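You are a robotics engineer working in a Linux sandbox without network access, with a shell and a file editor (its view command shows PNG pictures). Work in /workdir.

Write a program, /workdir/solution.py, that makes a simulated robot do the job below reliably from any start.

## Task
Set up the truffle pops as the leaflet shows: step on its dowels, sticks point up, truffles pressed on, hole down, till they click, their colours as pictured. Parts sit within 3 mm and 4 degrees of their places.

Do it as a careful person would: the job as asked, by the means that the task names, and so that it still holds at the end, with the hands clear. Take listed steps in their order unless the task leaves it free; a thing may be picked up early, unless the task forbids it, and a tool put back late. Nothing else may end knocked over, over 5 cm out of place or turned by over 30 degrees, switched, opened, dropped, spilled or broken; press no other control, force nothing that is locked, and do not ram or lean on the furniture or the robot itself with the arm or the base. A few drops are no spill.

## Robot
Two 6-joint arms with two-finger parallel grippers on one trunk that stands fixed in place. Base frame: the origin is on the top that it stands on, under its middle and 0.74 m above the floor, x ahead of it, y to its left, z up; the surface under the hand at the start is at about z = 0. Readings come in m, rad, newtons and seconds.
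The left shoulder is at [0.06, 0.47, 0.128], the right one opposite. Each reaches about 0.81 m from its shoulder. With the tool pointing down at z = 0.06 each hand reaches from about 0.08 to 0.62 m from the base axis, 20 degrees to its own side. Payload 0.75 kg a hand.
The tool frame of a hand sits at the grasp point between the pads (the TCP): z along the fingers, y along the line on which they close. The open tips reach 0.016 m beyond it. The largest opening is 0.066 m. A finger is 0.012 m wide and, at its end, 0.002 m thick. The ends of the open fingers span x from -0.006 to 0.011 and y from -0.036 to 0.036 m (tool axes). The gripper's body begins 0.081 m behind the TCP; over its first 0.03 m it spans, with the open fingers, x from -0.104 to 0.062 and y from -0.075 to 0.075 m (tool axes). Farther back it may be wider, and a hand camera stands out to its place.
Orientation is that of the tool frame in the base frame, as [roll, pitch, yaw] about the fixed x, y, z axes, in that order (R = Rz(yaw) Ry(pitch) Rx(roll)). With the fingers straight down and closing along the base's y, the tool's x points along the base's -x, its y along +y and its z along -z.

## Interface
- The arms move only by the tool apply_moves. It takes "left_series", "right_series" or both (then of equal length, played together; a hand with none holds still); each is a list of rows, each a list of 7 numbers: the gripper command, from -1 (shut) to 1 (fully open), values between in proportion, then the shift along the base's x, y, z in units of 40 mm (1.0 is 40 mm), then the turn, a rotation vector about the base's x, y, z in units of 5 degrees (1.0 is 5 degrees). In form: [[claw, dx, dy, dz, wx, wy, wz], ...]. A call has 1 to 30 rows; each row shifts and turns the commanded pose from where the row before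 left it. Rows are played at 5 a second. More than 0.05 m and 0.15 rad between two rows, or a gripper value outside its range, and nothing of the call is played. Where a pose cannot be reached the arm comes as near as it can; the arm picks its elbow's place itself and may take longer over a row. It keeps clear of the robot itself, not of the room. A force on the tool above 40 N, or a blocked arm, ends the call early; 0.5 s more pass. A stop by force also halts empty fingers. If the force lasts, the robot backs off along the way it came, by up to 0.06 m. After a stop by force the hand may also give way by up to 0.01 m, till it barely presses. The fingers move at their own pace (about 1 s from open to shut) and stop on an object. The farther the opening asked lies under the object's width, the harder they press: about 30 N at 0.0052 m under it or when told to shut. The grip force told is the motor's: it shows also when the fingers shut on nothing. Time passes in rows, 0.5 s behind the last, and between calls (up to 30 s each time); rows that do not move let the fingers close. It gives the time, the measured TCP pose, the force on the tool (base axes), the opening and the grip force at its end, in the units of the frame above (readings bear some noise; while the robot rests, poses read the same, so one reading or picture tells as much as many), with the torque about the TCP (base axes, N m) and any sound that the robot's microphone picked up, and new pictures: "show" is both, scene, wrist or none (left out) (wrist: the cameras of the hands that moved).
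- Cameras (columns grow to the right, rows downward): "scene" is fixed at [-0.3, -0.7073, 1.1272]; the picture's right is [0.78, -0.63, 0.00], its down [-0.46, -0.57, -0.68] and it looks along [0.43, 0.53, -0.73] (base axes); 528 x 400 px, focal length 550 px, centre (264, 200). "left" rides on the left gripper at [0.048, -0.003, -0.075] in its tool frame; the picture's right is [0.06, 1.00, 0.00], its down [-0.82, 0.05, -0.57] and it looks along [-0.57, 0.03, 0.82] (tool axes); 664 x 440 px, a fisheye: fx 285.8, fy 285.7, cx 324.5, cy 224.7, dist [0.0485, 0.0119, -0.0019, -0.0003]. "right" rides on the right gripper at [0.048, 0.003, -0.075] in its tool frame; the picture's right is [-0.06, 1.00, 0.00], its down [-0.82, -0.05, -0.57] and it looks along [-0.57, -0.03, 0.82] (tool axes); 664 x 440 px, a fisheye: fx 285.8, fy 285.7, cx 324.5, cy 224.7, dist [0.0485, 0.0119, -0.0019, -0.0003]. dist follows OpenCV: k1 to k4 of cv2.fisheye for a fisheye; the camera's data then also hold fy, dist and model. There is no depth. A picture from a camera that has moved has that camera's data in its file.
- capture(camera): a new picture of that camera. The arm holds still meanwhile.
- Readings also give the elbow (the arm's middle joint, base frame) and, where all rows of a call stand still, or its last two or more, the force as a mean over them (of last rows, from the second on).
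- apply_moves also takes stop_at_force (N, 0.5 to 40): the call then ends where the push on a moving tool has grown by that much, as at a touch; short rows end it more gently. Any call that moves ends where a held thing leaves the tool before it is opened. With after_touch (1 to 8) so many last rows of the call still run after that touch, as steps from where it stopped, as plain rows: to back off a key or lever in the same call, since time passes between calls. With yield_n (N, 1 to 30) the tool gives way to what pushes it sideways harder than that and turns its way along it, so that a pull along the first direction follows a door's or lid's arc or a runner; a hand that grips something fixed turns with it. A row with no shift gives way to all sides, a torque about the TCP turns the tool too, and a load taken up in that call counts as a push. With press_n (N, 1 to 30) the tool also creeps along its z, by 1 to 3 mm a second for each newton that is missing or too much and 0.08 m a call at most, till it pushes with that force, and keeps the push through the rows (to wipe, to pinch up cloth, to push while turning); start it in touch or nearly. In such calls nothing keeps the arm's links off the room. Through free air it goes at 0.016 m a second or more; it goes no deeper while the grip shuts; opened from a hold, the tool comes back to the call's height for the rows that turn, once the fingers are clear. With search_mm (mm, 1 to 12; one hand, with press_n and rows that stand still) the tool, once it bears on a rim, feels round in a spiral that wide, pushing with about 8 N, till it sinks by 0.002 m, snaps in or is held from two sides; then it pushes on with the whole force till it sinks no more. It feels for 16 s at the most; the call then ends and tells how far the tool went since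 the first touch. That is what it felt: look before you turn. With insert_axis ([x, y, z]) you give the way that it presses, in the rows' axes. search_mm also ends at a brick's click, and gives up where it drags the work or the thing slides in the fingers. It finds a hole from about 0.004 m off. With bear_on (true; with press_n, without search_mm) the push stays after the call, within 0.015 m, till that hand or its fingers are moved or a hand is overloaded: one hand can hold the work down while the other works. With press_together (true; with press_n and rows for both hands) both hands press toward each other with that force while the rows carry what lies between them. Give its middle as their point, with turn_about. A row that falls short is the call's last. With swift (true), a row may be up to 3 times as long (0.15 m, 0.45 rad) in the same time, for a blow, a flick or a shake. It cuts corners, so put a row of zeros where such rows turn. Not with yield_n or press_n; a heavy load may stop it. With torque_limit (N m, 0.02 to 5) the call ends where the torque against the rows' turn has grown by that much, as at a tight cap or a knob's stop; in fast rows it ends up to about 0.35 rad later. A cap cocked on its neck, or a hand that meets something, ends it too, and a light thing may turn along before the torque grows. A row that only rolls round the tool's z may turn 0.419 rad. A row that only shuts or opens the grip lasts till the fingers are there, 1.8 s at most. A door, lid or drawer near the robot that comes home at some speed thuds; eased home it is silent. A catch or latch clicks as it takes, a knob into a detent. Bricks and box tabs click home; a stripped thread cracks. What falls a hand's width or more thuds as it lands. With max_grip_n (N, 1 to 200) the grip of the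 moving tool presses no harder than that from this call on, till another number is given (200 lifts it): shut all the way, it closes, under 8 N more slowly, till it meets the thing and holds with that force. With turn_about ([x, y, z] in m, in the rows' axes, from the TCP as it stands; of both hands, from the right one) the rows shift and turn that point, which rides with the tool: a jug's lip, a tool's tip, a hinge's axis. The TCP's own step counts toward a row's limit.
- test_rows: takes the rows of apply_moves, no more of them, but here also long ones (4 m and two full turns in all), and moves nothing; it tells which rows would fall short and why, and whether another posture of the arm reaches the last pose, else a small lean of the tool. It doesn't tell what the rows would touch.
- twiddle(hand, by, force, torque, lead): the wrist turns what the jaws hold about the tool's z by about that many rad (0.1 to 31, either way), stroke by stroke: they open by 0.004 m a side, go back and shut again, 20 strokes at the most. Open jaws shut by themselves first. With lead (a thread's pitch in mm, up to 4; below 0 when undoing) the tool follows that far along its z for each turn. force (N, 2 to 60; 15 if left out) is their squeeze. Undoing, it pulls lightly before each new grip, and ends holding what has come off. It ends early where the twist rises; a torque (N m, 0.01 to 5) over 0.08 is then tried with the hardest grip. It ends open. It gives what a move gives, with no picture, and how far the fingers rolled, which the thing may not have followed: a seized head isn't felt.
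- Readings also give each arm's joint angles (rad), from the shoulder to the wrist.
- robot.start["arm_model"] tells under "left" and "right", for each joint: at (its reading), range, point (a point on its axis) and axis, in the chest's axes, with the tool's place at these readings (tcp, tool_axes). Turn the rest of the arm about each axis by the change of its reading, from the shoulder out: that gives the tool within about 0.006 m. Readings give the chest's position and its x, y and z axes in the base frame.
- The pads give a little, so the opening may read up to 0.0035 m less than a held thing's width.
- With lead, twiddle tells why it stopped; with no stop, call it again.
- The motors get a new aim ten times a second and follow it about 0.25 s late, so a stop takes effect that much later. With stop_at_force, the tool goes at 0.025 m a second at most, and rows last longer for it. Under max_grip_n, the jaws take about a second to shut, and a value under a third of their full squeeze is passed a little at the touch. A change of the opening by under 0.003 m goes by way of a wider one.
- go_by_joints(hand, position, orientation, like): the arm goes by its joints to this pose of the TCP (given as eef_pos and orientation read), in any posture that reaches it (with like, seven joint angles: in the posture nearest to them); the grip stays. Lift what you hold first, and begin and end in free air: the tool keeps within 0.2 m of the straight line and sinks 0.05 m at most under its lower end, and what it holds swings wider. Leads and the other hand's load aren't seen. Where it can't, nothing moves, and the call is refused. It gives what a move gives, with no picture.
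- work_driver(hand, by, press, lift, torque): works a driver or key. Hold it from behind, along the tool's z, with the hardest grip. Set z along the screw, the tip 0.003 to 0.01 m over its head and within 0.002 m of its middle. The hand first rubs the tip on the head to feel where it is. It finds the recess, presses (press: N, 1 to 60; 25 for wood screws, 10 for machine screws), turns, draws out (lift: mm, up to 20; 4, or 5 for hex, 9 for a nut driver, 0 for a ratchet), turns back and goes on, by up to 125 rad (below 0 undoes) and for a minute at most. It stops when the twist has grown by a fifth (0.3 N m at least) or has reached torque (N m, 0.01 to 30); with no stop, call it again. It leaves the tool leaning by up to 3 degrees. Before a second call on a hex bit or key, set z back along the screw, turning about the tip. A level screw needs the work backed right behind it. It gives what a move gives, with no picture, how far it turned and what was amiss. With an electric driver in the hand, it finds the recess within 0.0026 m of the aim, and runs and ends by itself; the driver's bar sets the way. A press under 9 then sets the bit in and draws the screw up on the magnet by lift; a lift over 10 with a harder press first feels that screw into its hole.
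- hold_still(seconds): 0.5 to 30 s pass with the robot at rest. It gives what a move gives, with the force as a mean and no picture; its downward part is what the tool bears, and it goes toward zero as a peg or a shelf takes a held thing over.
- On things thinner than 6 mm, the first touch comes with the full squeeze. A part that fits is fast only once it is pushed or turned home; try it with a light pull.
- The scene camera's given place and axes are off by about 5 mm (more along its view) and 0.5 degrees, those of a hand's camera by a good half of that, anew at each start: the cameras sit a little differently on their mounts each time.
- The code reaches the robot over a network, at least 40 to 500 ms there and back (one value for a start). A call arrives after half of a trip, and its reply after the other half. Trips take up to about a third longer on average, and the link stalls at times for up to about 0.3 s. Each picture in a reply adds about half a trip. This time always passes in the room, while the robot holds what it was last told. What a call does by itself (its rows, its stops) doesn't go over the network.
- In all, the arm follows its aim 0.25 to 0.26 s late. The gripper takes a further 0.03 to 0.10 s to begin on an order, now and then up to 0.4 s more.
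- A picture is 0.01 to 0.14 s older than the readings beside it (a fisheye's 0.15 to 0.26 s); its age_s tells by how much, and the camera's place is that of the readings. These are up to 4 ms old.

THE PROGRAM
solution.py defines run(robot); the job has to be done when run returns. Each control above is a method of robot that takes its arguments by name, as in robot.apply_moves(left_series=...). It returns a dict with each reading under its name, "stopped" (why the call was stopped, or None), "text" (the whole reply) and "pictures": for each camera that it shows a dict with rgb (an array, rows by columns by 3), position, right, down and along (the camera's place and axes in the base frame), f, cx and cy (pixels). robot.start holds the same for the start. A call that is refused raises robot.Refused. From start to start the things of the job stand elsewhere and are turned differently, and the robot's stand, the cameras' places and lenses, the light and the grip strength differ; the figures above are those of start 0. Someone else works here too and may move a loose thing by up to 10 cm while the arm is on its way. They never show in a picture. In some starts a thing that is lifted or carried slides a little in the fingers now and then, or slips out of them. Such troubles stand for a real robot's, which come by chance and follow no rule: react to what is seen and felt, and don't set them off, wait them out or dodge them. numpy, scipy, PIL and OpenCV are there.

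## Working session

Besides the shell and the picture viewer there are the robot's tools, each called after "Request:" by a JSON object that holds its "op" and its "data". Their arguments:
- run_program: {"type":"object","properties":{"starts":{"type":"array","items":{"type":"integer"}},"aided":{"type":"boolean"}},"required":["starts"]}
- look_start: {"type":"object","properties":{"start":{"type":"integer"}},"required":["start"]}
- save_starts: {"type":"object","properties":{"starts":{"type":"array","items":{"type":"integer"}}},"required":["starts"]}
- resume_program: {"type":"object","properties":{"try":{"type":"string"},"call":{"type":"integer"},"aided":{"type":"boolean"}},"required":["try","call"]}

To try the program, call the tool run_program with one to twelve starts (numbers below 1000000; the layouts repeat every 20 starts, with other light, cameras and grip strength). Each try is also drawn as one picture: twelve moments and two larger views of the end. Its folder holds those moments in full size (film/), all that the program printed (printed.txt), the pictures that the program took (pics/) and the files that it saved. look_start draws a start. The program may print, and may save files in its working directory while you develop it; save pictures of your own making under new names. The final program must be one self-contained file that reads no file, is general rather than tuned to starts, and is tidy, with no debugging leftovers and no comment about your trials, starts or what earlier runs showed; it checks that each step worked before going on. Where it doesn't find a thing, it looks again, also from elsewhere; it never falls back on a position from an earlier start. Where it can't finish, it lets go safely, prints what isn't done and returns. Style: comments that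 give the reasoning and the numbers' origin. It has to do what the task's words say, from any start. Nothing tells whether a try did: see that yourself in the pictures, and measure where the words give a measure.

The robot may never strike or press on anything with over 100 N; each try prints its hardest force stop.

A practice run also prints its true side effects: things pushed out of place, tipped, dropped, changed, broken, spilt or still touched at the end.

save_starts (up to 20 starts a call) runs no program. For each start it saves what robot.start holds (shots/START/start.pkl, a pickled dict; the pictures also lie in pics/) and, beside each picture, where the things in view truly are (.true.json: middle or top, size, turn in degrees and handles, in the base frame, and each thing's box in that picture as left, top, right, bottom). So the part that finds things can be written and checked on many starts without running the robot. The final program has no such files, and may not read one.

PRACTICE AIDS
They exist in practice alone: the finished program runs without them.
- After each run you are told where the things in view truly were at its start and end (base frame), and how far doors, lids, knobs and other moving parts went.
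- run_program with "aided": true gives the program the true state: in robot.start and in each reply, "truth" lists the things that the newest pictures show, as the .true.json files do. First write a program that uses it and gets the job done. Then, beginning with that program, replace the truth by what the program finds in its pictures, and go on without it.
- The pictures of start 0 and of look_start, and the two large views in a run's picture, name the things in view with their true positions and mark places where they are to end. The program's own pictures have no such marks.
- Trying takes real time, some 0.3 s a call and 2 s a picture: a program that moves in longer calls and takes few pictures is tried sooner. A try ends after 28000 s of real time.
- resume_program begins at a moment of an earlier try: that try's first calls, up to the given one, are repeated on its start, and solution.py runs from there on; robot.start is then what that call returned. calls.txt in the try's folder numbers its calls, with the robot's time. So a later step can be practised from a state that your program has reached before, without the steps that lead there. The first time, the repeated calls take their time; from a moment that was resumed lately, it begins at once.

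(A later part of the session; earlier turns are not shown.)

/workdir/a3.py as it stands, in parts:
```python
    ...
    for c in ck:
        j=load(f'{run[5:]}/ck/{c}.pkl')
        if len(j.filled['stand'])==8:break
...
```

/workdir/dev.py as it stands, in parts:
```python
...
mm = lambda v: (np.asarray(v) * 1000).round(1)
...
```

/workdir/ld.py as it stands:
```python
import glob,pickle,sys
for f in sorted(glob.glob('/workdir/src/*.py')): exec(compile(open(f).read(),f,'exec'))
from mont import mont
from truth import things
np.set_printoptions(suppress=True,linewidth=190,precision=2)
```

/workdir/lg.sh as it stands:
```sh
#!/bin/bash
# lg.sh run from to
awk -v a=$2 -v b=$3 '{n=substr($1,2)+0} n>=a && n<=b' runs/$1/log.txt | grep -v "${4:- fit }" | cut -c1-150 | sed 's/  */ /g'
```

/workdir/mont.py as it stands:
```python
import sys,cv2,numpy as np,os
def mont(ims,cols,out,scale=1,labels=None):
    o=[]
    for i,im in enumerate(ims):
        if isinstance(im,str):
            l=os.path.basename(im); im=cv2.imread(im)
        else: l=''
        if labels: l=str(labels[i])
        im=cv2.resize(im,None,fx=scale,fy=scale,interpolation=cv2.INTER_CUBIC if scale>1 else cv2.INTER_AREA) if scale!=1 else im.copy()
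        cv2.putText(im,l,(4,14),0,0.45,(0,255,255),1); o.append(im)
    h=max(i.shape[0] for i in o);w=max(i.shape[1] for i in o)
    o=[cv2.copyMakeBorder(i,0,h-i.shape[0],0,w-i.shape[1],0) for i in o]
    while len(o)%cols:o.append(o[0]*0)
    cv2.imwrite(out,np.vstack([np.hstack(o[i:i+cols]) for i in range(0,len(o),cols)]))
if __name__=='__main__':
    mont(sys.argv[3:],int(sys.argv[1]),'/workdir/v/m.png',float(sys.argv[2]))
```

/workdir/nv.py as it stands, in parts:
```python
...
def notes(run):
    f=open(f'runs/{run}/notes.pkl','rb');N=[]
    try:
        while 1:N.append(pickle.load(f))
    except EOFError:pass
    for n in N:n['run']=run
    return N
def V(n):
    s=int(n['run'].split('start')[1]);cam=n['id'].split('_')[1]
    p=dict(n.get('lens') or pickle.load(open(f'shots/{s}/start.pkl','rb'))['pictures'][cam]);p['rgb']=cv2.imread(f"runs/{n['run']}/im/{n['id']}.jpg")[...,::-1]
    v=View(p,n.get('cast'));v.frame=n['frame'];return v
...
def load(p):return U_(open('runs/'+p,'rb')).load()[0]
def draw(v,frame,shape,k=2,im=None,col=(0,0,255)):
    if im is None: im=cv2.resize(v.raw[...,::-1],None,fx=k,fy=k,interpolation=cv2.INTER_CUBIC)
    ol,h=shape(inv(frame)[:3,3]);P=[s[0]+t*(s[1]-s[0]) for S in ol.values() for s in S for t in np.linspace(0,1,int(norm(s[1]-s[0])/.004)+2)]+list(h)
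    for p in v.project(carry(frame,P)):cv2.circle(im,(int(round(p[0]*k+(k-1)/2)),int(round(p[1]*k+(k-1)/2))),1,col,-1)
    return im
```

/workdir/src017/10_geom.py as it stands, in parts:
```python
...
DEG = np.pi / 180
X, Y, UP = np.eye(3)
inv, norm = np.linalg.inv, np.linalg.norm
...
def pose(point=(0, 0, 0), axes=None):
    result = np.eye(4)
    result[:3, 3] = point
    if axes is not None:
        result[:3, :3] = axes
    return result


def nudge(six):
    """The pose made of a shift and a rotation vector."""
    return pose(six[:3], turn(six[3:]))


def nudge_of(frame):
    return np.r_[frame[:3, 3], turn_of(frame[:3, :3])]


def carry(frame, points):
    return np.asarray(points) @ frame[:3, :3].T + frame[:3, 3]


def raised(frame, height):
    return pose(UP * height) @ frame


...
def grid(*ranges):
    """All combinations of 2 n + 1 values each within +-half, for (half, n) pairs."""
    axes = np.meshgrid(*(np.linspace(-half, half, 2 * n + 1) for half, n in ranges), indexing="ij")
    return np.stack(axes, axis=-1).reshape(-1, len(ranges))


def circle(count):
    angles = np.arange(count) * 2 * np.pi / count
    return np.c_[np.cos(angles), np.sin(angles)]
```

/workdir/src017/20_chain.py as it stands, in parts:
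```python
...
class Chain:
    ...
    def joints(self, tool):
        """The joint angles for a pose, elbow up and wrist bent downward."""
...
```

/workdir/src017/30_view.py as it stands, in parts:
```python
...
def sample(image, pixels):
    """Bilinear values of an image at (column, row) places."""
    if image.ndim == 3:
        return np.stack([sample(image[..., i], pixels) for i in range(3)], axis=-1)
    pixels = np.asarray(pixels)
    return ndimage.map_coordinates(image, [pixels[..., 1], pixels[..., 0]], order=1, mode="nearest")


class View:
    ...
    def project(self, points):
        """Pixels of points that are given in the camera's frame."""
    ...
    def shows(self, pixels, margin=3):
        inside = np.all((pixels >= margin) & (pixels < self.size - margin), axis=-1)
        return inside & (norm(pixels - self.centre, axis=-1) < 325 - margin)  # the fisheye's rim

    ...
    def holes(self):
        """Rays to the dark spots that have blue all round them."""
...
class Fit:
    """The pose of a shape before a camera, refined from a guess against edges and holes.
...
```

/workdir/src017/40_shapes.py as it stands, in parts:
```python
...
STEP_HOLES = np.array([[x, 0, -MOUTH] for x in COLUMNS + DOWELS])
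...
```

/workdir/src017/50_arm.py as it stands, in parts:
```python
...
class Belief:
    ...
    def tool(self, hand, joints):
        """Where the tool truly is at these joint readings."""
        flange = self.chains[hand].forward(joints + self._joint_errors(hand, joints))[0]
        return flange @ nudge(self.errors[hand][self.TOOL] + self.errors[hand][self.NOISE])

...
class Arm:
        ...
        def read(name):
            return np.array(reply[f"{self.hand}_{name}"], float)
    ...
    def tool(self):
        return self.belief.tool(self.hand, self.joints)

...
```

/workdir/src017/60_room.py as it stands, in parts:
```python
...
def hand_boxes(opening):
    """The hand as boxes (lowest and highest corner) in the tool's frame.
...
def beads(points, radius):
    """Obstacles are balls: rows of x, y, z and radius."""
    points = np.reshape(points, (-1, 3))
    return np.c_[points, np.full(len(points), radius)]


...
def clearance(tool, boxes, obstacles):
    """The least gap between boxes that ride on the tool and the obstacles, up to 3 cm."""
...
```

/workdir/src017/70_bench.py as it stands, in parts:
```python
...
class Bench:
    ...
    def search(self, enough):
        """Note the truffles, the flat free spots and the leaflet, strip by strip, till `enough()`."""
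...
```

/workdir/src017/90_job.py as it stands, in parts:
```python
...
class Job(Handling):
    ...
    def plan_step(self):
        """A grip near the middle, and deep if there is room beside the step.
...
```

```bash
cd /workdir && ./lg.sh 017_start22 604 745 | grep -E "TRUFFLE|LAY|POP|SETB|laid|lies|hole |moved|grip" | cut -c1-120; cat > a9.py <<'EOF'
from nv import *
import glob
R=[]
for f in glob.glob('runs/01[57]_*/ck/*'):
    j=load(f[5:])
    for a in j.arms:
        if a.load and a.tool[2,3]<.12 and norm((a.tool[:3,3]-a.chain.shoulder)[:2])<.24:
            ob=beads(a.chain.shoulder + np.outer([-0.1, -0.06, -0.02, 0.02], UP), 0.12)
            R.append((round(50+1e3*clearance(raised(a.tool,-.06),hand_boxes(.045),ob)),f[5:],a.joints[5].round(1)))
print(sorted(R)[:6])
EOF
python3 a9.py
```

```text
[604 1623] TRUFFLE right raspberry -> 4 lean -25
[609 1634] grip truffle tries 1 miss [-0.7 -0.3 -0.9] opening 0.0289
[614 1650] hole left 0 0.88 0.88763267 TRUE d[-1. 3.8 0.1] z0.253 yaw146.0 tilt34
[614 1650] hole right 0 0.71 0.46582976 TRUE d[-1. 3.8 0.1] z0.253 yaw146.0 tilt34
[614 1650] hole off [-0.1 -1.8 1.1] tilt 36
[614 1650] LAY [ 210. -120. 29.] tilt 71
[622 1668] laid [ 211.3 -115.2 34.5] [-1.4 -4.9 13.3] TRUE d[-0.3 3.2 -1.5] z0.033 yaw175.0 tilt68
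[625 1672] lies TRUE d[-3.3 19.2 -5.5] z0.029 yaw-146.0 tilt127
[627 1678] TRUFFLE right raspberry -> 4 lean -36
[632 1689] grip truffle tries 1 miss [ 1.1 -0.1 0.2] opening 0.0307
[637 1706] load moved [-1.2 1.1 -1. ] [ 0. 0. -0.]
[637 1706] hole left 0 0.96 0.924087 TRUE d[-1.1 3.5 0.2] z0.257 yaw95.0 tilt53
[637 1706] hole right 0 0.83 0.627596 TRUE d[-1.1 3.5 0.2] z0.257 yaw95.0 tilt53
[637 1706] hole off [-0.4 -0.9 1.1] tilt 55
[637 1706] LAY [ 210. -120. 29.] tilt 77
[646 1726] laid [ 210.5 -115.5 31.4] [-0.3 -0.4 9.3] TRUE d[-0.5 2.5 -1.4] z0.03 yaw152.0 tilt76
[649 1731] lies TRUE d[ 1.5 6.5 -2.4] z0.029 yaw-165.0 tilt83
[651 1736] TRUFFLE left raspberry -> 4 lean 20
[657 1755] grip truffle tries 1 miss [-1.5 -0.8 -1.3] opening 0.0296
[662 1769] load moved [1.1 1.1 1.7] [-0. -0. 0.]
[662 1769] hole right 0 0.83 0.9707127 TRUE d[-1.9 -2. -0.1] z0.269 yaw-107.0 tilt130
[662 1769] hole left 0 0.75 1.0751295 TRUE d[-1.9 -2. -0.1] z0.269 yaw-107.0 tilt130
[665 1775] hole right 0 1.0 0.41100433 TRUE d[-0.9 0.4 -1. ] z0.26 yaw-153.0 tilt89
[665 1775] hole off [ -0.8 -10.3 8.5] tilt 92
[665 1775] LAY [310. 60. 29.] tilt 31
[674 1796] laid [310.7 58.7 32.4] [ 1.5 -0.5 10.5] TRUE d[-1.7 0.3 -1.4] z0.031 yaw-151.0 tilt30
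[677 1801] lies TRUE d[-6.7 -6.7 -2.4] z0.03 yaw-171.0 tilt61
[679 1806] TRUFFLE left raspberry -> 4 lean 5
[684 1818] grip truffle tries 1 miss [-0.5 -0.6 0.5] opening 0.0303
[689 1834] load moved [-0.6 0.6 1.2] [-0. -0. 0.]
[689 1834] hole right 0 0.88 0.894896 TRUE d[-1.8 -2.2 0.6] z0.259 yaw-119.0 tilt75
[689 1834] hole left 0 0.83 0.98839164 TRUE d[-1.8 -2.2 0.6] z0.259 yaw-119.0 tilt75
[692 1840] hole right 0 0.96 0.92781365 TRUE d[-0.3 -0. -1.6] z0.259 yaw-171.0 tilt65
[692 1840] hole left 0 0.83 0.9805428 TRUE d[-0.3 -0. -1.6] z0.259 yaw-171.0 tilt65
[696 1850] hole right 180 0.92 0.97569615 TRUE d[ 0.5 0.9 -0.9] z0.261 yaw-52.0 tilt71
[696 1850] hole left 180 0.83 0.99404997 TRUE d[ 0.5 0.9 -0.9] z0.261 yaw-52.0 tilt71
[696 1850] LAY [310. 60. 29.] tilt 79
[704 1871] laid [311. 60.1 31.7] [ 1.6 -1.1 8.1] TRUE d[-2. 0.9 -0.7] z0.031 yaw-167.0 tilt54
[707 1876] lies TRUE d[-7. 2.9 -1.7] z0.03 yaw-166.0 tilt61
[709 1881] TRUFFLE left raspberry -> 4 lean -10
[714 1893] grip truffle tries 1 miss [-0.3 0.3 0.1] opening 0.03
[719 1908] hole right 0 0.83 0.8277962 TRUE d[-0.8 -2.9 0.6] z0.261 yaw-112.0 tilt31
[719 1908] hole left 0 0.79 1.0622133 TRUE d[-0.8 -2.9 0.6] z0.261 yaw-112.0 tilt31
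[722 1914] hole right 0 0.96 0.903524 TRUE d[-0.1 0. -1.2] z0.257 yaw-119.0 tilt33
[722 1914] hole left 0 0.79 0.99686486 TRUE d[-0.1 0. -1.2] z0.257 yaw-119.0 tilt33
[726 1925] hole right 180 1.0 0.36013687 TRUE d[-0.1 1.2 -0.9] z0.258 yaw15.0 tilt72
[726 1925] hole off [ 7.5 -12.2 -0. ] tilt 75
[726 1925] LAY [ 210. -120. 29.] tilt 25
[736 1950] laid [ 211. -122.5 30.9] [ 1.6 -2.5 7.4] TRUE d[-1. -1.5 0.1] z0.031 yaw-124.0 tilt21
[739 1955] lies TRUE d[ 5. 2.5 -1.9] z0.029 yaw-126.0 tilt0
[741 1965] TRUFFLE right raspberry -> 4 lean 20
[(80, '015_start24/ck/276.pkl', np.float64(-0.2)), (80, '015_start24/ck/530.pkl', np.float64(-2.2)), (80, '015_start26/ck/429.pkl', np.float64(-2.1)), (80, '015_start27/ck/367.pkl', np.float64(2.6)), (80, '015_start32/ck/300.pkl', np.float64(-0.3)), (80, '017_start20/ck/635.pkl', np.float64(-0.5))]
```

```bash
cd /workdir && cat > a10.py <<'EOF'
from nv import *
import glob,re
G['say']=lambda *a:None
for run in sorted(glob.glob('runs/01[567]_*')):
    ck=sorted(int(f.split('/')[-1][:-4]) for f in glob.glob(run+'/ck/*'))
    L=open(run+'/log.txt').read();m=re.search(r'\[(\d+) \d+\] +grip step',L)
    if not m: continue
    c=max(c for c in ck if c<int(m[1]));j=load(f'{run[5:]}/ck/{c}.pkl')
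    arm,spin,hold=j.plan_step();seg=L[m.start():];seg=seg[:seg.find('STICK')]
    print(run[5:],arm.hand[0],round(np.arctan2(-hold[0,2],-hold[2,2])/DEG),'miss',seg.count('MISSED step'),'moved',seg.count('load moved'),'e',re.findall(r'fit . stand e(\d+) h(\d)',seg)[1:2])
EOF
python3 a10.py | column -c 160; ./lg.sh 015_start32 25 52 xxx | grep -v settle | sed -n 6,34p | cut -c1-130
```

```text
[30 104] load moved [-2.4 0.1 0.2] [ 0.1 -0.5 0.1]
[30 104] merit 5.9
[31 108] fit r stand e205 h0 s0.2 [0.2 0.1 0. ] [ 0. -0. -0.1]
[33 112] fit r stand e264 h1 s1.4 [ 0.5 -0.1 -1. ] [ 0.4 -0. -0. ]
[34 114] fit r stand e269 h1 s0.8 [ 0. -0.2 -0.2] [ 0.2 -0.1 -0. ]
[35 116] fit r stand e268 h1 s0.8 [-0.1 -0.3 -0. ] [ 0.1 -0.1 0. ]
[36 119] fit r stand e277 h1 s1.7 [0.3 0. 0.7] [-0.4 -0.5 0.1]
[36 119] over [ 0.2 0.1 12.4] [ 0.2 -0.1 0. ] [-0.2 -2.4 12.2] TRUE d[ 5.3 1.7 -0.3] z0.067 yaw-114.0 tilt3
[37 120] fit r stand e260 h1 s2.2 [-0.2 -0. 0.4] [-1.3 -0. -0.4]
[37 120] over [-1.1 -0. 12.5] [ 1.1 -0.8 0.5] [-0.9 -6.5 11.9] TRUE d[ 5.4 1.3 -0.8] z0.066 yaw-114.0 tilt3
[37 120] MISSED step 0
[39 125] fit r stand e275 h1 s2.0 [ 0.1 0.1 -0.5] [1.1 0.2 0.6]
[40 127] fit r stand e267 h1 s1.1 [0. 0.3 0.3] [-0.1 -0.4 -0. ]
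[40 127] over [-0. 0.9 12.8] [-1.2 -0. -0.3] [-0.2 -2. 11.3] TRUE d[ 5.4 1.8 -0.5] z0.067 yaw-115.0 tilt2
[40 127] MISSED step 0
[42 131] fit r stand e270 h1 s1.8 [-0.1 0.1 -0.7] [0.9 0.4 0. ]
[43 133] fit r stand e265 h1 s0.9 [ 0.5 -0.5 0.1] [ 0. -0.1 0. ]
[44 136] fit r stand e274 h1 s0.3 [0.2 0.1 0. ] [ 0. -0.1 0. ]
[45 138] fit r stand e265 h1 s0.4 [ 0. 0.1 -0.2] [0.1 0. 0. ]
[46 140] fit r stand e275 h1 s0.9 [0.2 0. 0.3] [-0.4 -0.2 -0. ]
[46 140] over [ 0.9 0.1 14. ] [ 0.5 0.1 -0.3] [-1.2 -3.5 13.9] TRUE d[ 5. 1.9 -1. ] z0.068 yaw-114.0 tilt4
[46 140] MISSED step 0.0015
[48 144] fit r stand e268 h1 s1.0 [-0.1 0.6 -0.3] [0.4 0.2 0. ]
[49 146] fit r stand e260 h1 s1.5 [-0.3 -0. 0.5] [-0.9 -0.2 -0. ]
[49 146] over [-0.8 -1.1 8.2] [ 0.4 -0.4 -0.2] [1.4 1.7 3.7] TRUE d[ 5.3 1.7 -0.9] z0.062 yaw-114.0 tilt4
[50 149] fit r stand e266 h1 s2.6 [-0.4 0.5 0.8] [-1. -0.6 -0. ]
[50 149] over [-0.4 -1.2 4.9] [ 1.5 -0.1 -0.3] [-1.2 -5.9 10.9] TRUE d[ 5.2 1.8 -0.3] z0.059 yaw-114.0 tilt4
[52 152] fit r stand e269 h1 s1.0 [ 0.4 0.1 -0.2] [0.3 0.3 0.2]
[52 152] over [-0.3 -1.1 3.1] [-0.3 -0.2 -0.4] [0.8 3.4 6.9] TRUE d[ 4.7 2.4 -0.6] z0.057 yaw-114.0 tilt3bash: column: command not found
Exception ignored on flushing sys.stdout:
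BrokenPipeError: [Errno 32] Broken pipe
```

```bash
cd /workdir && python3 a10.py | sed 's/_start/_/' | paste - - ; cat > a11.py <<'EOF'
from nv import *
from mont import mont
ims=[]
for run,i in (('015_start32',35),('016_start41',None),('015_start29',None),('017_start20',None)):
    n=[n for n in notes(run) if n['tag']=='thread'][0]
    v=V(n);im=draw(v,inv(v.frame)@n['T'],step_shape,k=1)
    for p in v.project(v.holes()): cv2.circle(im,tuple(int(x) for x in p),6,(255,0,255),1)
    ims.append(im[:300])
mont(ims,2,'v/m.png')
EOF
python3 a11.py
```

```text
015_23 l 0 miss 0 moved 2 e [('189', '1')]	015_24 l 20 miss 0 moved 1 e [('217', '2')]
015_25 l 30 miss 0 moved 0 e [('245', '1')]	015_26 r 10 miss 1 moved 3 e [('245', '1')]
015_27 r 10 miss 0 moved 2 e [('258', '1')]	015_28 l 10 miss 0 moved 4 e [('247', '2')]
015_29 l 0 miss 2 moved 3 e [('257', '3')]	015_31 l 10 miss 0 moved 4 e [('210', '1')]
015_32 r 10 miss 3 moved 1 e [('264', '1')]	015_33 r 40 miss 0 moved 7 e [('241', '0')]
015_36 l 0 miss 0 moved 4 e [('226', '2')]	016_40 l 0 miss 0 moved 0 e [('190', '1')]
016_41 l 10 miss 3 moved 0 e [('225', '2')]	016_42 l 0 miss 0 moved 0 e [('574', '0')]
016_44 l 20 miss 0 moved 1 e [('211', '2')]	016_47 r 10 miss 0 moved 3 e [('261', '1')]
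016_51 l 10 miss 0 moved 4 e [('192', '2')]	017_20 l 0 miss 1 moved 3 e [('195', '1')]
017_21 l 10 miss 1 moved 0 e [('207', '2')]	017_22 l 0 miss 0 moved 1 e [('238', '1')]
017_25 l 30 miss 0 moved 1 e [('258', '2')]	017_28 l 20 miss 0 moved 4 e [('262', '2')]
017_30 l 20 miss 0 moved 0 e [('392', '0')]	017_33 r 40 miss 4 moved 34 e [('251', '0')]
017_34 r 20 miss 0 moved 1 e [('214', '2')]	017_35 l 10 miss 0 moved 3 e [('245', '2')]
017_37 l 0 miss 0 moved 2 e [('218', '1')]	017_38 r 30 miss 0 moved 4 e [('218', '2')]
017_39 r 20 miss 0 moved 0 e [('220', '2')]	
```

View /workdir/v/m.png

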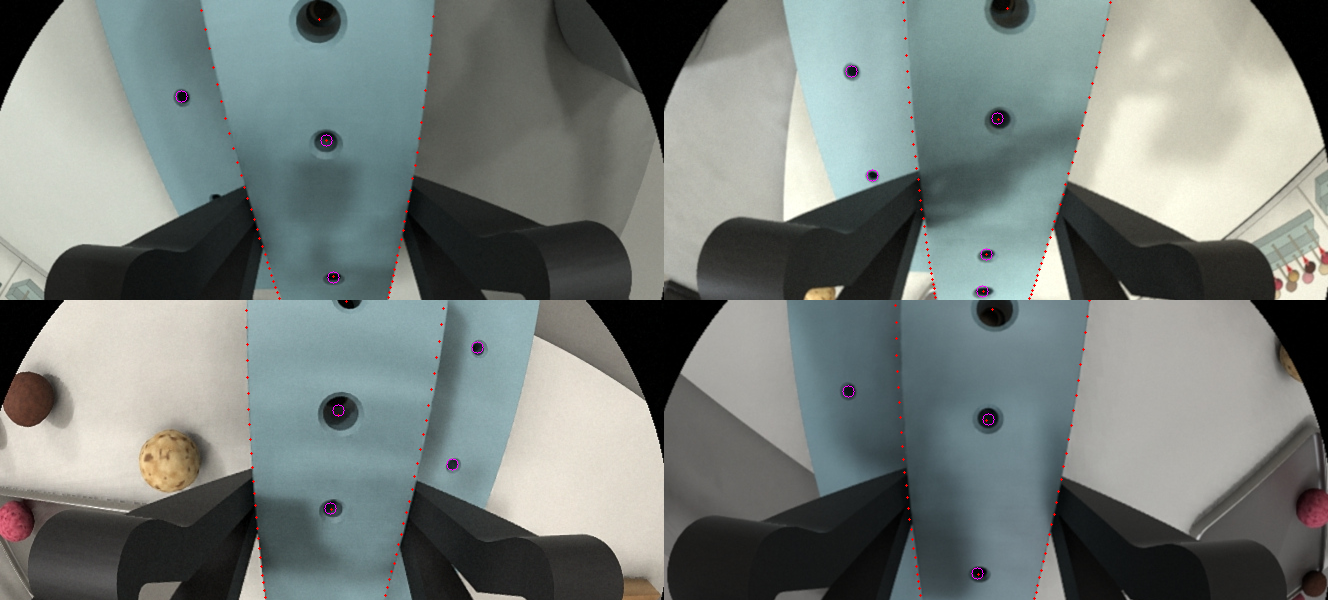

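```bash
cd /workdir && cat > a12.py <<'EOF'
import glob,re,numpy as np
A=[]
for run in sorted(glob.glob('runs/01[567]_*')):
    L=open(run+'/log.txt').read();m=re.search(r'grip step',L)
    if not m or 'STICK' not in L: continue
    seg=L[m.start():L.find('STICK')];o=re.findall(r'over \[(.*?)\] \[(.*?)\] \[(.*?)\].*z(0\.\d+) .*tilt(\d+)',seg)
    v=np.array((o[-1][0]+' '+o[-1][1]).split(),float);A.append(v)
    if seg.count('MISSED') or abs(v[2])>2:print(run[5:],seg.count('MISSED'),v,o[-1][2:], '| first',o[0])
print(np.mean(A,0).round(2),np.std(A,0).round(2))
EOF
python3 a12.py | sed 's/  */ /g'
```

```text
015_start26 1 [ 0.5 1. 0.6 0.9 0.2 -0.5] ('-0.3 -2.4 6.7', '0.055', '1') | first (' 0.7 0.1 12.8', ' 1.3 0.3 -0.7', ' 0.4 -3.2 14.2', '0.067', '3')
015_start29 2 [-0.2 -0.1 -1.9 -0.8 0.6 -0.1] ('-2.6 3.9 2.2', '0.055', '1') | first (' 0.8 1.5 12.7', '0.4 0.5 0.2', '-1.1 -0.5 14.1', '0.069', '1')
015_start32 3 [-0.2 -0.7 2.5 -0.4 0.3 -0.5] (' 0.1 -1.3 7. ', '0.056', '3') | first (' 0.2 0.1 12.4', ' 0.2 -0.1 0. ', '-0.2 -2.4 12.2', '0.067', '3')
015_start33 0 [-7.2 -2. 2.8 -0. 0.6 -0.8] ('-0.5 -4.9 5.9', '0.053', '2') | first ('-4.9 -1.8 8.5', '-0.2 0.6 0.3', ' 1.6 -0.1 0.6', '0.059', '1')
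016_start40 0 [-0.1 -0.4 2.3 -0.1 -1.1 -0.1] ('-1.1 -3.8 12. ', '0.055', '1') | first (' 0.2 -0.4 6.2', '-0.1 -0.5 -0.1', '-0.3 -0.8 0.5', '0.059', '1')
016_start41 3 [ 0.7 -0.8 0.3 -0.2 -0. -0.1] (' 0.6 -2.5 9.2', '0.056', '2') | first ('-0. -0.7 12.9', ' 0.5 -0.3 -0.1', ' 0.1 0.2 13. ', '0.067', '0')
017_start20 1 [-0. -0.2 1.8 -0.5 -0.9 -0.1] (' 1.5 -4.6 7.9', '0.055', '1') | first ('-0.1 -1.2 13.9', ' 0.2 -0.5 0.2', '-2.8 0.8 15. ', '0.067', '0')
017_start21 1 [ 0.4 -1.1 2. -0.3 -0.7 -0.3] ('-1.7 1.7 8.7', '0.056', '1') | first ('-0.2 -1.2 13.8', ' 0.3 -0.7 -0.3', '-0.8 0.5 14.1', '0.067', '1')
[-0.34 -0.28 0.52 0.01 -0.17 -0.06] [1.57 1.23 1.15 0.67 0.44 0.31]
```

```bash
cd /workdir && cat > a13.py <<'EOF'
from nv import *
import glob,re,sys
def new(v,T):
    S=np.diag(np.square([0.004, 0.0001, 0.004, 0.001, 0.05, 0.001]))
    return max((Fit(v,step_shape,T,S*(r/25)**2,r) for r in (4,25,50)),key=lambda f:f.edge_count+60*f.hole_count-8000*norm(f.change[:3]))
def old(v,T): return Fit(v, step_shape, T, np.diag(np.square([0.004, 0.0005, 0.004, 0.01, 0.05, 0.01])), 25)
rng=np.random.default_rng(0)
for run in sorted(glob.glob('runs/01[57]_*'))[int(sys.argv[1])::2]:
    N=[n for n in notes(run[5:]) if n.get('kind')=='step']
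    if not N: continue
    n=N[0];T=n['T'] if n['tag']=='load' else inv(n['frame'])@n['T'];hand=n['id'][5:]
    ids=[f'{i:04d}_{hand}' for i in range(int(n['id'][:4]),min(int(N[-1]['id'][:4])+1,int(n['id'][:4])+10)) if os.path.exists(f'{run}/im/{i:04d}_{hand}.jpg')]
    vs=[V(dict(n,id=i)) for i in ids];out=[]
    for f in (old,new):
        P=T;D=[]
        for v in vs: F=f(v,P);P=F.pose;D.append(nudge_of(inv(T)@P))
        D=np.abs(D).max(0);out.append(f'{mm(D[:3])}{(D[3:]/DEG).round(1)} h{F.hole_count}')
    ok=[0,0]
    for k in range(6):
        a=rng.uniform(0,7);r=rng.uniform(.003,.014);Q=P@nudge([r*np.cos(a),0,r*np.sin(a)*.6,0,rng.uniform(-12,12)*DEG,0])
        for i,f in enumerate((old,new)):
            d=nudge_of(inv(P)@f(v,f(vs[0],Q).pose).pose);ok[i]+=norm(d[:3])<.0012
    print(run[5:],*out,ok)
EOF
sed -i '1s/.*/from nv import *\nimport os/' a13.py; (python3 a13.py 0 > o0.txt & python3 a13.py 1 > o1.txt; wait); cat o0.txt o1.txt | sed 's/  */ /g; s/np.int64//g'
```

```text
015_start23 [1.8 0.1 0.4][0.4 0.4 0.1] h3 [1.7 0. 0.1][0. 0.3 0.1] h3 [(5), (6)]
015_start25 [0.1 0. 0. ][0.1 0. 0. ] h2 [0. 0. 0.][0. 0. 0.] h2 [(5), (5)]
015_start27 [0.3 0.4 1.6][0.9 0.9 0.3] h4 [0.4 0.3 0.9][0. 0.6 0.1] h5 [(5), (6)]
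015_start29 [0.7 0.1 0.7][0.4 0.7 0.1] h4 [0.4 0. 0.3][0. 0.6 0.1] h4 [(2), (6)]
015_start32 [0.9 0.3 0.8][1.5 1.1 0.3] h4 [0.6 0.2 0.4][0. 1.2 0.2] h4 [(5), (6)]
017_start20 [1.4 0.3 3.1][0.8 1.2 0.3] h4 [1.2 0.1 3.7][0. 0.8 0.1] h4 [(4), (4)]
017_start22 [0.2 0.1 0.4][0.3 0.3 0.1] h4 [0.1 0. 0.1][0. 0.2 0. ] h4 [(4), (6)]
017_start28 [3.8 0.9 2.5][0.3 1.9 0.5] h3 [2.5 0.7 2.2][0. 1.8 0.2] h3 [(0), (0)]
017_start33 [18. 2.3 4.7][0.9 2.6 0.5] h0 [9.6 1. 2.8][0.1 2.8 0.1] h0 [(4), (0)]
017_start35 [4.1 1.5 6.1][0.7 2.7 0.8] h4 [0.9 0.2 0.8][0. 1.2 0. ] h4 [(5), (6)]
017_start38 [7.3 1.9 3.7][1.1 1.2 0.7] h2 [1.3 0.1 0.2][0. 0.1 0.1] h1 [(0), (5)]
015_start24 [0.5 0.3 0.6][0.2 0.1 0.2] h4 [0.7 0.1 0.3][0. 0. 0.1] h4 [(5), (6)]
015_start26 [3.4 1.2 4. ][2.4 2.1 1.1] h4 [2.1 0.7 1.9][0. 0.7 0.5] h3 [(4), (0)]
015_start28 [3. 0.2 0.7][0.3 1.4 0.2] h4 [3.2 0.2 0.7][0. 1.1 0.1] h4 [(5), (5)]
015_start31 [1.4 1.2 2.3][0.7 5. 0.9] h4 [2.6 0.3 0.8][0. 3.6 0.2] h3 [(0), (6)]
015_start33 [14.3 1.8 3.4][0.8 2.6 0.8] h0 [1.8 0.3 0.6][0. 2.5 0.2] h0 [(0), (0)]
015_start36 [0.7 0.6 1.3][0.6 2.9 0.3] h4 [0.5 0.3 0.3][0. 2.3 0.1] h5 [(4), (6)]
017_start21 [0.1 0.1 0.3][0.2 0.5 0.2] h4 [0.1 0. 0.1][0. 0.3 0.2] h4 [(4), (6)]
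017_start25 [0.3 0.1 0.1][0.8 0.1 0. ] h3 [0.3 0. 0.1][0. 0.1 0. ] h3 [(5), (6)]Traceback (most recent call last):
  File "/workdir/a13.py", line 10, in <module>
    N=[n for n in notes(run[5:]) if n.get('kind')=='step']
                  ~~~~~^^^^^^^^^
  File "/workdir/nv.py", line 3, in notes
    f=open(f'runs/{run}/notes.pkl','rb');N=[]
FileNotFoundError: [Errno 2] No such file or directory: 'runs/017_start30/notes.pkl'
```

```bash
cd /workdir && cat > a13.py <<'EOF'
from nv import *
import glob,re,sys,os
RAD=np.array([.00275]*4+[.00425]*2)
def held_step(view,frame):
    dark=np.log(view.soft[...,1]+5)
    for ranges,blur in ((((0.018,12),(0.012,8),(0.4,10)),0.0018),(((0.002,4),(0.002,4),(0.05,5)),0.0007)):
        tried=grid(*ranges)
        rims=STEP_HOLES[:,None]+np.c_[circle(8),np.zeros(8)]*(RAD[:,None,None]+np.array([-blur,blur])[:,None,None,None])
        axes=frame[:3,:3]@Rotation.from_rotvec(tried[:,2:]*Y).as_matrix()
        origins=carry(frame,tried[:,:2]@[X,UP])
        px=view.project(np.moveaxis(axes@rims.reshape(-1,3).T,1,2)+origins[:,None])
        v=sample(dark,px).reshape(len(tried),2,-1);ok=view.shows(px)[:,48:]
        c=(np.tanh((v[:,1]-v[:,0])/.5)*ok).reshape(-1,6,2,4).min(axis=2)
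        s=c.mean(axis=2).sum(axis=1)-0.2*norm(tried/[.01,.01,.2],axis=1)
        b=s.argmax();frame=pose(origins[b],axes[b])
    return frame
def new(v,T):
    return Fit(v,step_shape,held_step(v,T),np.diag(np.square([0.0005, 0.0001, 0.001, 0.001, 0.02, 0.001])),5)
def old(v,T): return Fit(v, step_shape, T, np.diag(np.square([0.004, 0.0005, 0.004, 0.01, 0.05, 0.01])), 25)
rng=np.random.default_rng(0)
if __name__=='__main__':
  for run in sorted(glob.glob('runs/01[57]_*'))[int(sys.argv[1])::2]:
    try:N=[n for n in notes(run[5:]) if n.get('kind')=='step']
    except: continue
    if not N: continue
    n=N[0];T=n['T0'] if n['tag']=='load' else inv(n['frame'])@n['T'];hand=n['id'][5:]
    g=int(re.search(r'\[(\d+) \d+\] +grip step',open(run+'/log.txt').read())[1])
    ids=[f'{i:04d}_{hand}' for i in range(g,min(int(N[-1]['id'][:4])+1,g+14)) if os.path.exists(f'{run}/im/{i:04d}_{hand}.jpg')]
    vs=[V(dict(n,id=i)) for i in ids];out=[];T=old(vs[0],T).pose
    for f in (old,new):
        P=T;D=[]
        for v in vs: F=f(v,P);P=F.pose;D.append(nudge_of(inv(T)@P))
        D=np.abs(D).max(0);out.append(f'{mm(D[:3])}{(D[3:]/DEG).round(1)} h{F.hole_count}')
    ok=[0,0]
    for k in range(6):
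        a=rng.uniform(0,7);r=rng.uniform(.003,.014);Q=P@nudge([r*np.cos(a),0,r*np.sin(a)*.6,0,rng.uniform(-12,12)*DEG,0])
        for i,f in enumerate((old,new)):
            d=nudge_of(inv(P)@f(v,f(v,Q).pose).pose);ok[i]+=int(norm(d[:3])<.0012)
    print(run[5:],*out,ok)
EOF
time (python3 a13.py 0 > o0.txt & python3 a13.py 1 > o1.txt; wait); cat o0.txt o1.txt | sed 's/  */ /g; s/np.int64//g'
```

```text
015_start23 [1.7 0.1 0.3][0.7 0.4 0.1] h3 [1.7 0.1 0.2][0. 0.2 0.1] h3 [6, 6]
015_start25 [1. 0.2 0.3][0.6 0.1 0.1] h2 [2.1 0.1 0.1][0. 0.3 0. ] h2 [0, 6]
015_start27 [0.2 0.4 1.2][1.4 0.6 0.2] h4 [1. 0.4 1.3][0. 0.4 0.1] h4 [5, 6]
015_start29 [1.6 0.1 0.8][0.6 1.1 0.2] h4 [1.8 0.1 0.2][0. 1. 0.1] h5 [6, 6]
015_start32 [1.1 0.3 0.9][1.6 1.3 0.3] h4 [1. 0.2 0.5][0. 1.4 0.2] h4 [4, 6]
017_start20 [1.8 0.3 3.2][0.9 1.3 0.3] h4 [1.7 0.2 4.4][0. 0.6 0.1] h4 [3, 6]
017_start22 [1.2 0.1 0.3][0.5 0.4 0.1] h4 [1.2 0. 0.2][0. 0.4 0. ] h4 [5, 6]
017_start28 [2.2 0.6 2. ][0.6 1.4 0.4] h3 [2.1 0.1 0.7][0. 1.2 0. ] h3 [2, 4]
017_start33 [16.8 2.2 4.4][0.9 2.2 0.5] h0 [3.8 0.1 0.7][0. 1.9 0.1] h1 [0, 6]
017_start35 [6.2 1.5 6.2][0.8 1.9 0.9] h4 [1.1 0.1 0.2][0. 1. 0.1] h3 [0, 4]
017_start38 [5.7 2. 3.6][0.7 1.5 0.8] h2 [0.8 0.1 0.1][0. 0.1 0. ] h2 [0, 5]
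015_start24 [2.7 0.1 0.5][0.4 0.4 0.1] h4 [2.8 0.2 0.4][0. 0.5 0.1] h4 [5, 6]
015_start26 [5.1 1.2 4.3][1.4 1.7 0.8] h4 [2.5 0.1 0.6][0.1 1.7 0.1] h3 [6, 3]
015_start28 [1.9 0.2 0.5][0.5 1.3 0.2] h4 [1.4 0.2 0.3][0. 1.2 0.1] h3 [0, 4]
015_start31 [4.7 1.1 3.4][0.4 3.3 0.7] h4 [4.1 0.1 1.4][0. 3.7 0. ] h3 [6, 6]
015_start33 [19.9 2.2 3.6][1. 1.7 0.7] h0 [4.4 0.6 0.9][0.1 1.2 0.2] h0 [0, 2]
015_start36 [1.9 0.6 1.1][0.4 2.1 0.2] h4 [1.9 0.5 0.8][0. 1.7 0.1] h5 [4, 6]
017_start21 [1.3 0.5 1.4][0.6 0.7 0.3] h4 [1.1 0.4 0.9][0. 0.4 0.2] h4 [4, 6]
017_start25 [1.4 0.1 0.1][0.8 0.2 0.1] h3 [1.6 0.1 0.1][0. 0.2 0.1] h3 [6, 6]
017_start34 [2.7 0.2 0.4][0.5 0.8 0.2] h3 [2.7 0.2 0.4][0. 0.8 0.1] h2 [0, 3]
017_start37 [1.8 0.2 0.8][0.8 0.4 0. ] h4 [1.9 0.2 4.4][0. 1.6 0. ] h4 [5, 6]
017_start39 [0.2 0.2 0.6][0.5 0.9 0.2] h4 [0.2 0.2 0.3][0. 1. 0.] h4 [6, 6]
real	0m47.037s
user	1m26.953s
sys	0m1.553s
```

```bash
cd /workdir && cat > a14.py <<'EOF'
from a13 import *
from mont import mont
ims=[]
for run,k in (('017_start20',-1),('017_start37',-1),('015_start31',3),('017_start33',3)):
    N=[n for n in notes(run) if n.get('kind')=='step'];run='runs/'+run
    n=N[0];T=n['T0'] if n['tag']=='load' else inv(n['frame'])@n['T'];hand=n['id'][5:]
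    g=int(re.search(r'\[(\d+) \d+\] +grip step',open(run+'/log.txt').read())[1])
    ids=[f'{i:04d}_{hand}' for i in range(g,min(int(N[-1]['id'][:4])+1,g+14)) if os.path.exists(f'{run}/im/{i:04d}_{hand}.jpg')]
    vs=[V(dict(n,id=i)) for i in ids];T=old(vs[0],T).pose;P=T;S=[];Ps=[]
    for v in vs:
        H=held_step(v,P);F=new(v,P);P=F.pose;d=nudge_of(inv(T)@P);h=nudge_of(inv(T)@H);Ps.append(P)
        S.append(f'{d[0]*1e3:.1f},{d[2]*1e3:.1f},{d[4]/DEG:.1f}h{F.hole_count}')
    print(run,*S)
    im=draw(vs[k],T,step_shape,k=1,col=(0,255,0));ims.append(draw(vs[k],Ps[k],step_shape,k=1,im=im)[:380,150:510])
mont(ims,4,'v/m.png')
EOF
python3 a14.py
```

```text
runs/017_start20 -0.3,0.0,-0.0h4 0.2,0.1,0.0h3 -0.7,0.1,-0.0h4 -1.7,-0.2,-0.2h3 -1.7,-0.2,-0.2h3 -1.3,-0.1,-0.1h4 -1.4,-0.4,-0.5h4 -1.5,-0.4,-0.5h4 -1.0,-4.4,-0.6h4 -0.8,-4.3,-0.6h4 -0.9,-4.4,-0.6h4 -1.0,-4.4,-0.6h4
runs/017_start37 -1.6,-0.1,-0.2h3 1.9,4.4,-1.6h3 0.1,0.4,0.3h4 -0.2,0.3,0.3h4 -0.4,0.2,0.2h4
runs/015_start31 1.5,0.2,0.2h3 0.3,-0.0,0.2h3 2.7,0.0,0.4h2 1.6,-0.1,0.3h2 2.4,0.0,0.3h2 4.1,0.2,3.7h3 2.0,1.4,-0.4h3
runs/017_start33 -2.8,0.1,-0.1h0 -3.7,-0.1,-0.7h0 -3.4,-0.0,-0.6h1 -2.7,0.0,-0.6h1 -1.5,-0.0,-0.6h1 -3.8,0.0,-0.7h1 -3.6,0.0,-0.7h1 -2.4,0.7,1.9h1 -3.1,0.7,1.9h1 -2.4,0.7,1.8h1 -3.3,0.6,1.8h0 -3.1,0.6,1.8h1
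```

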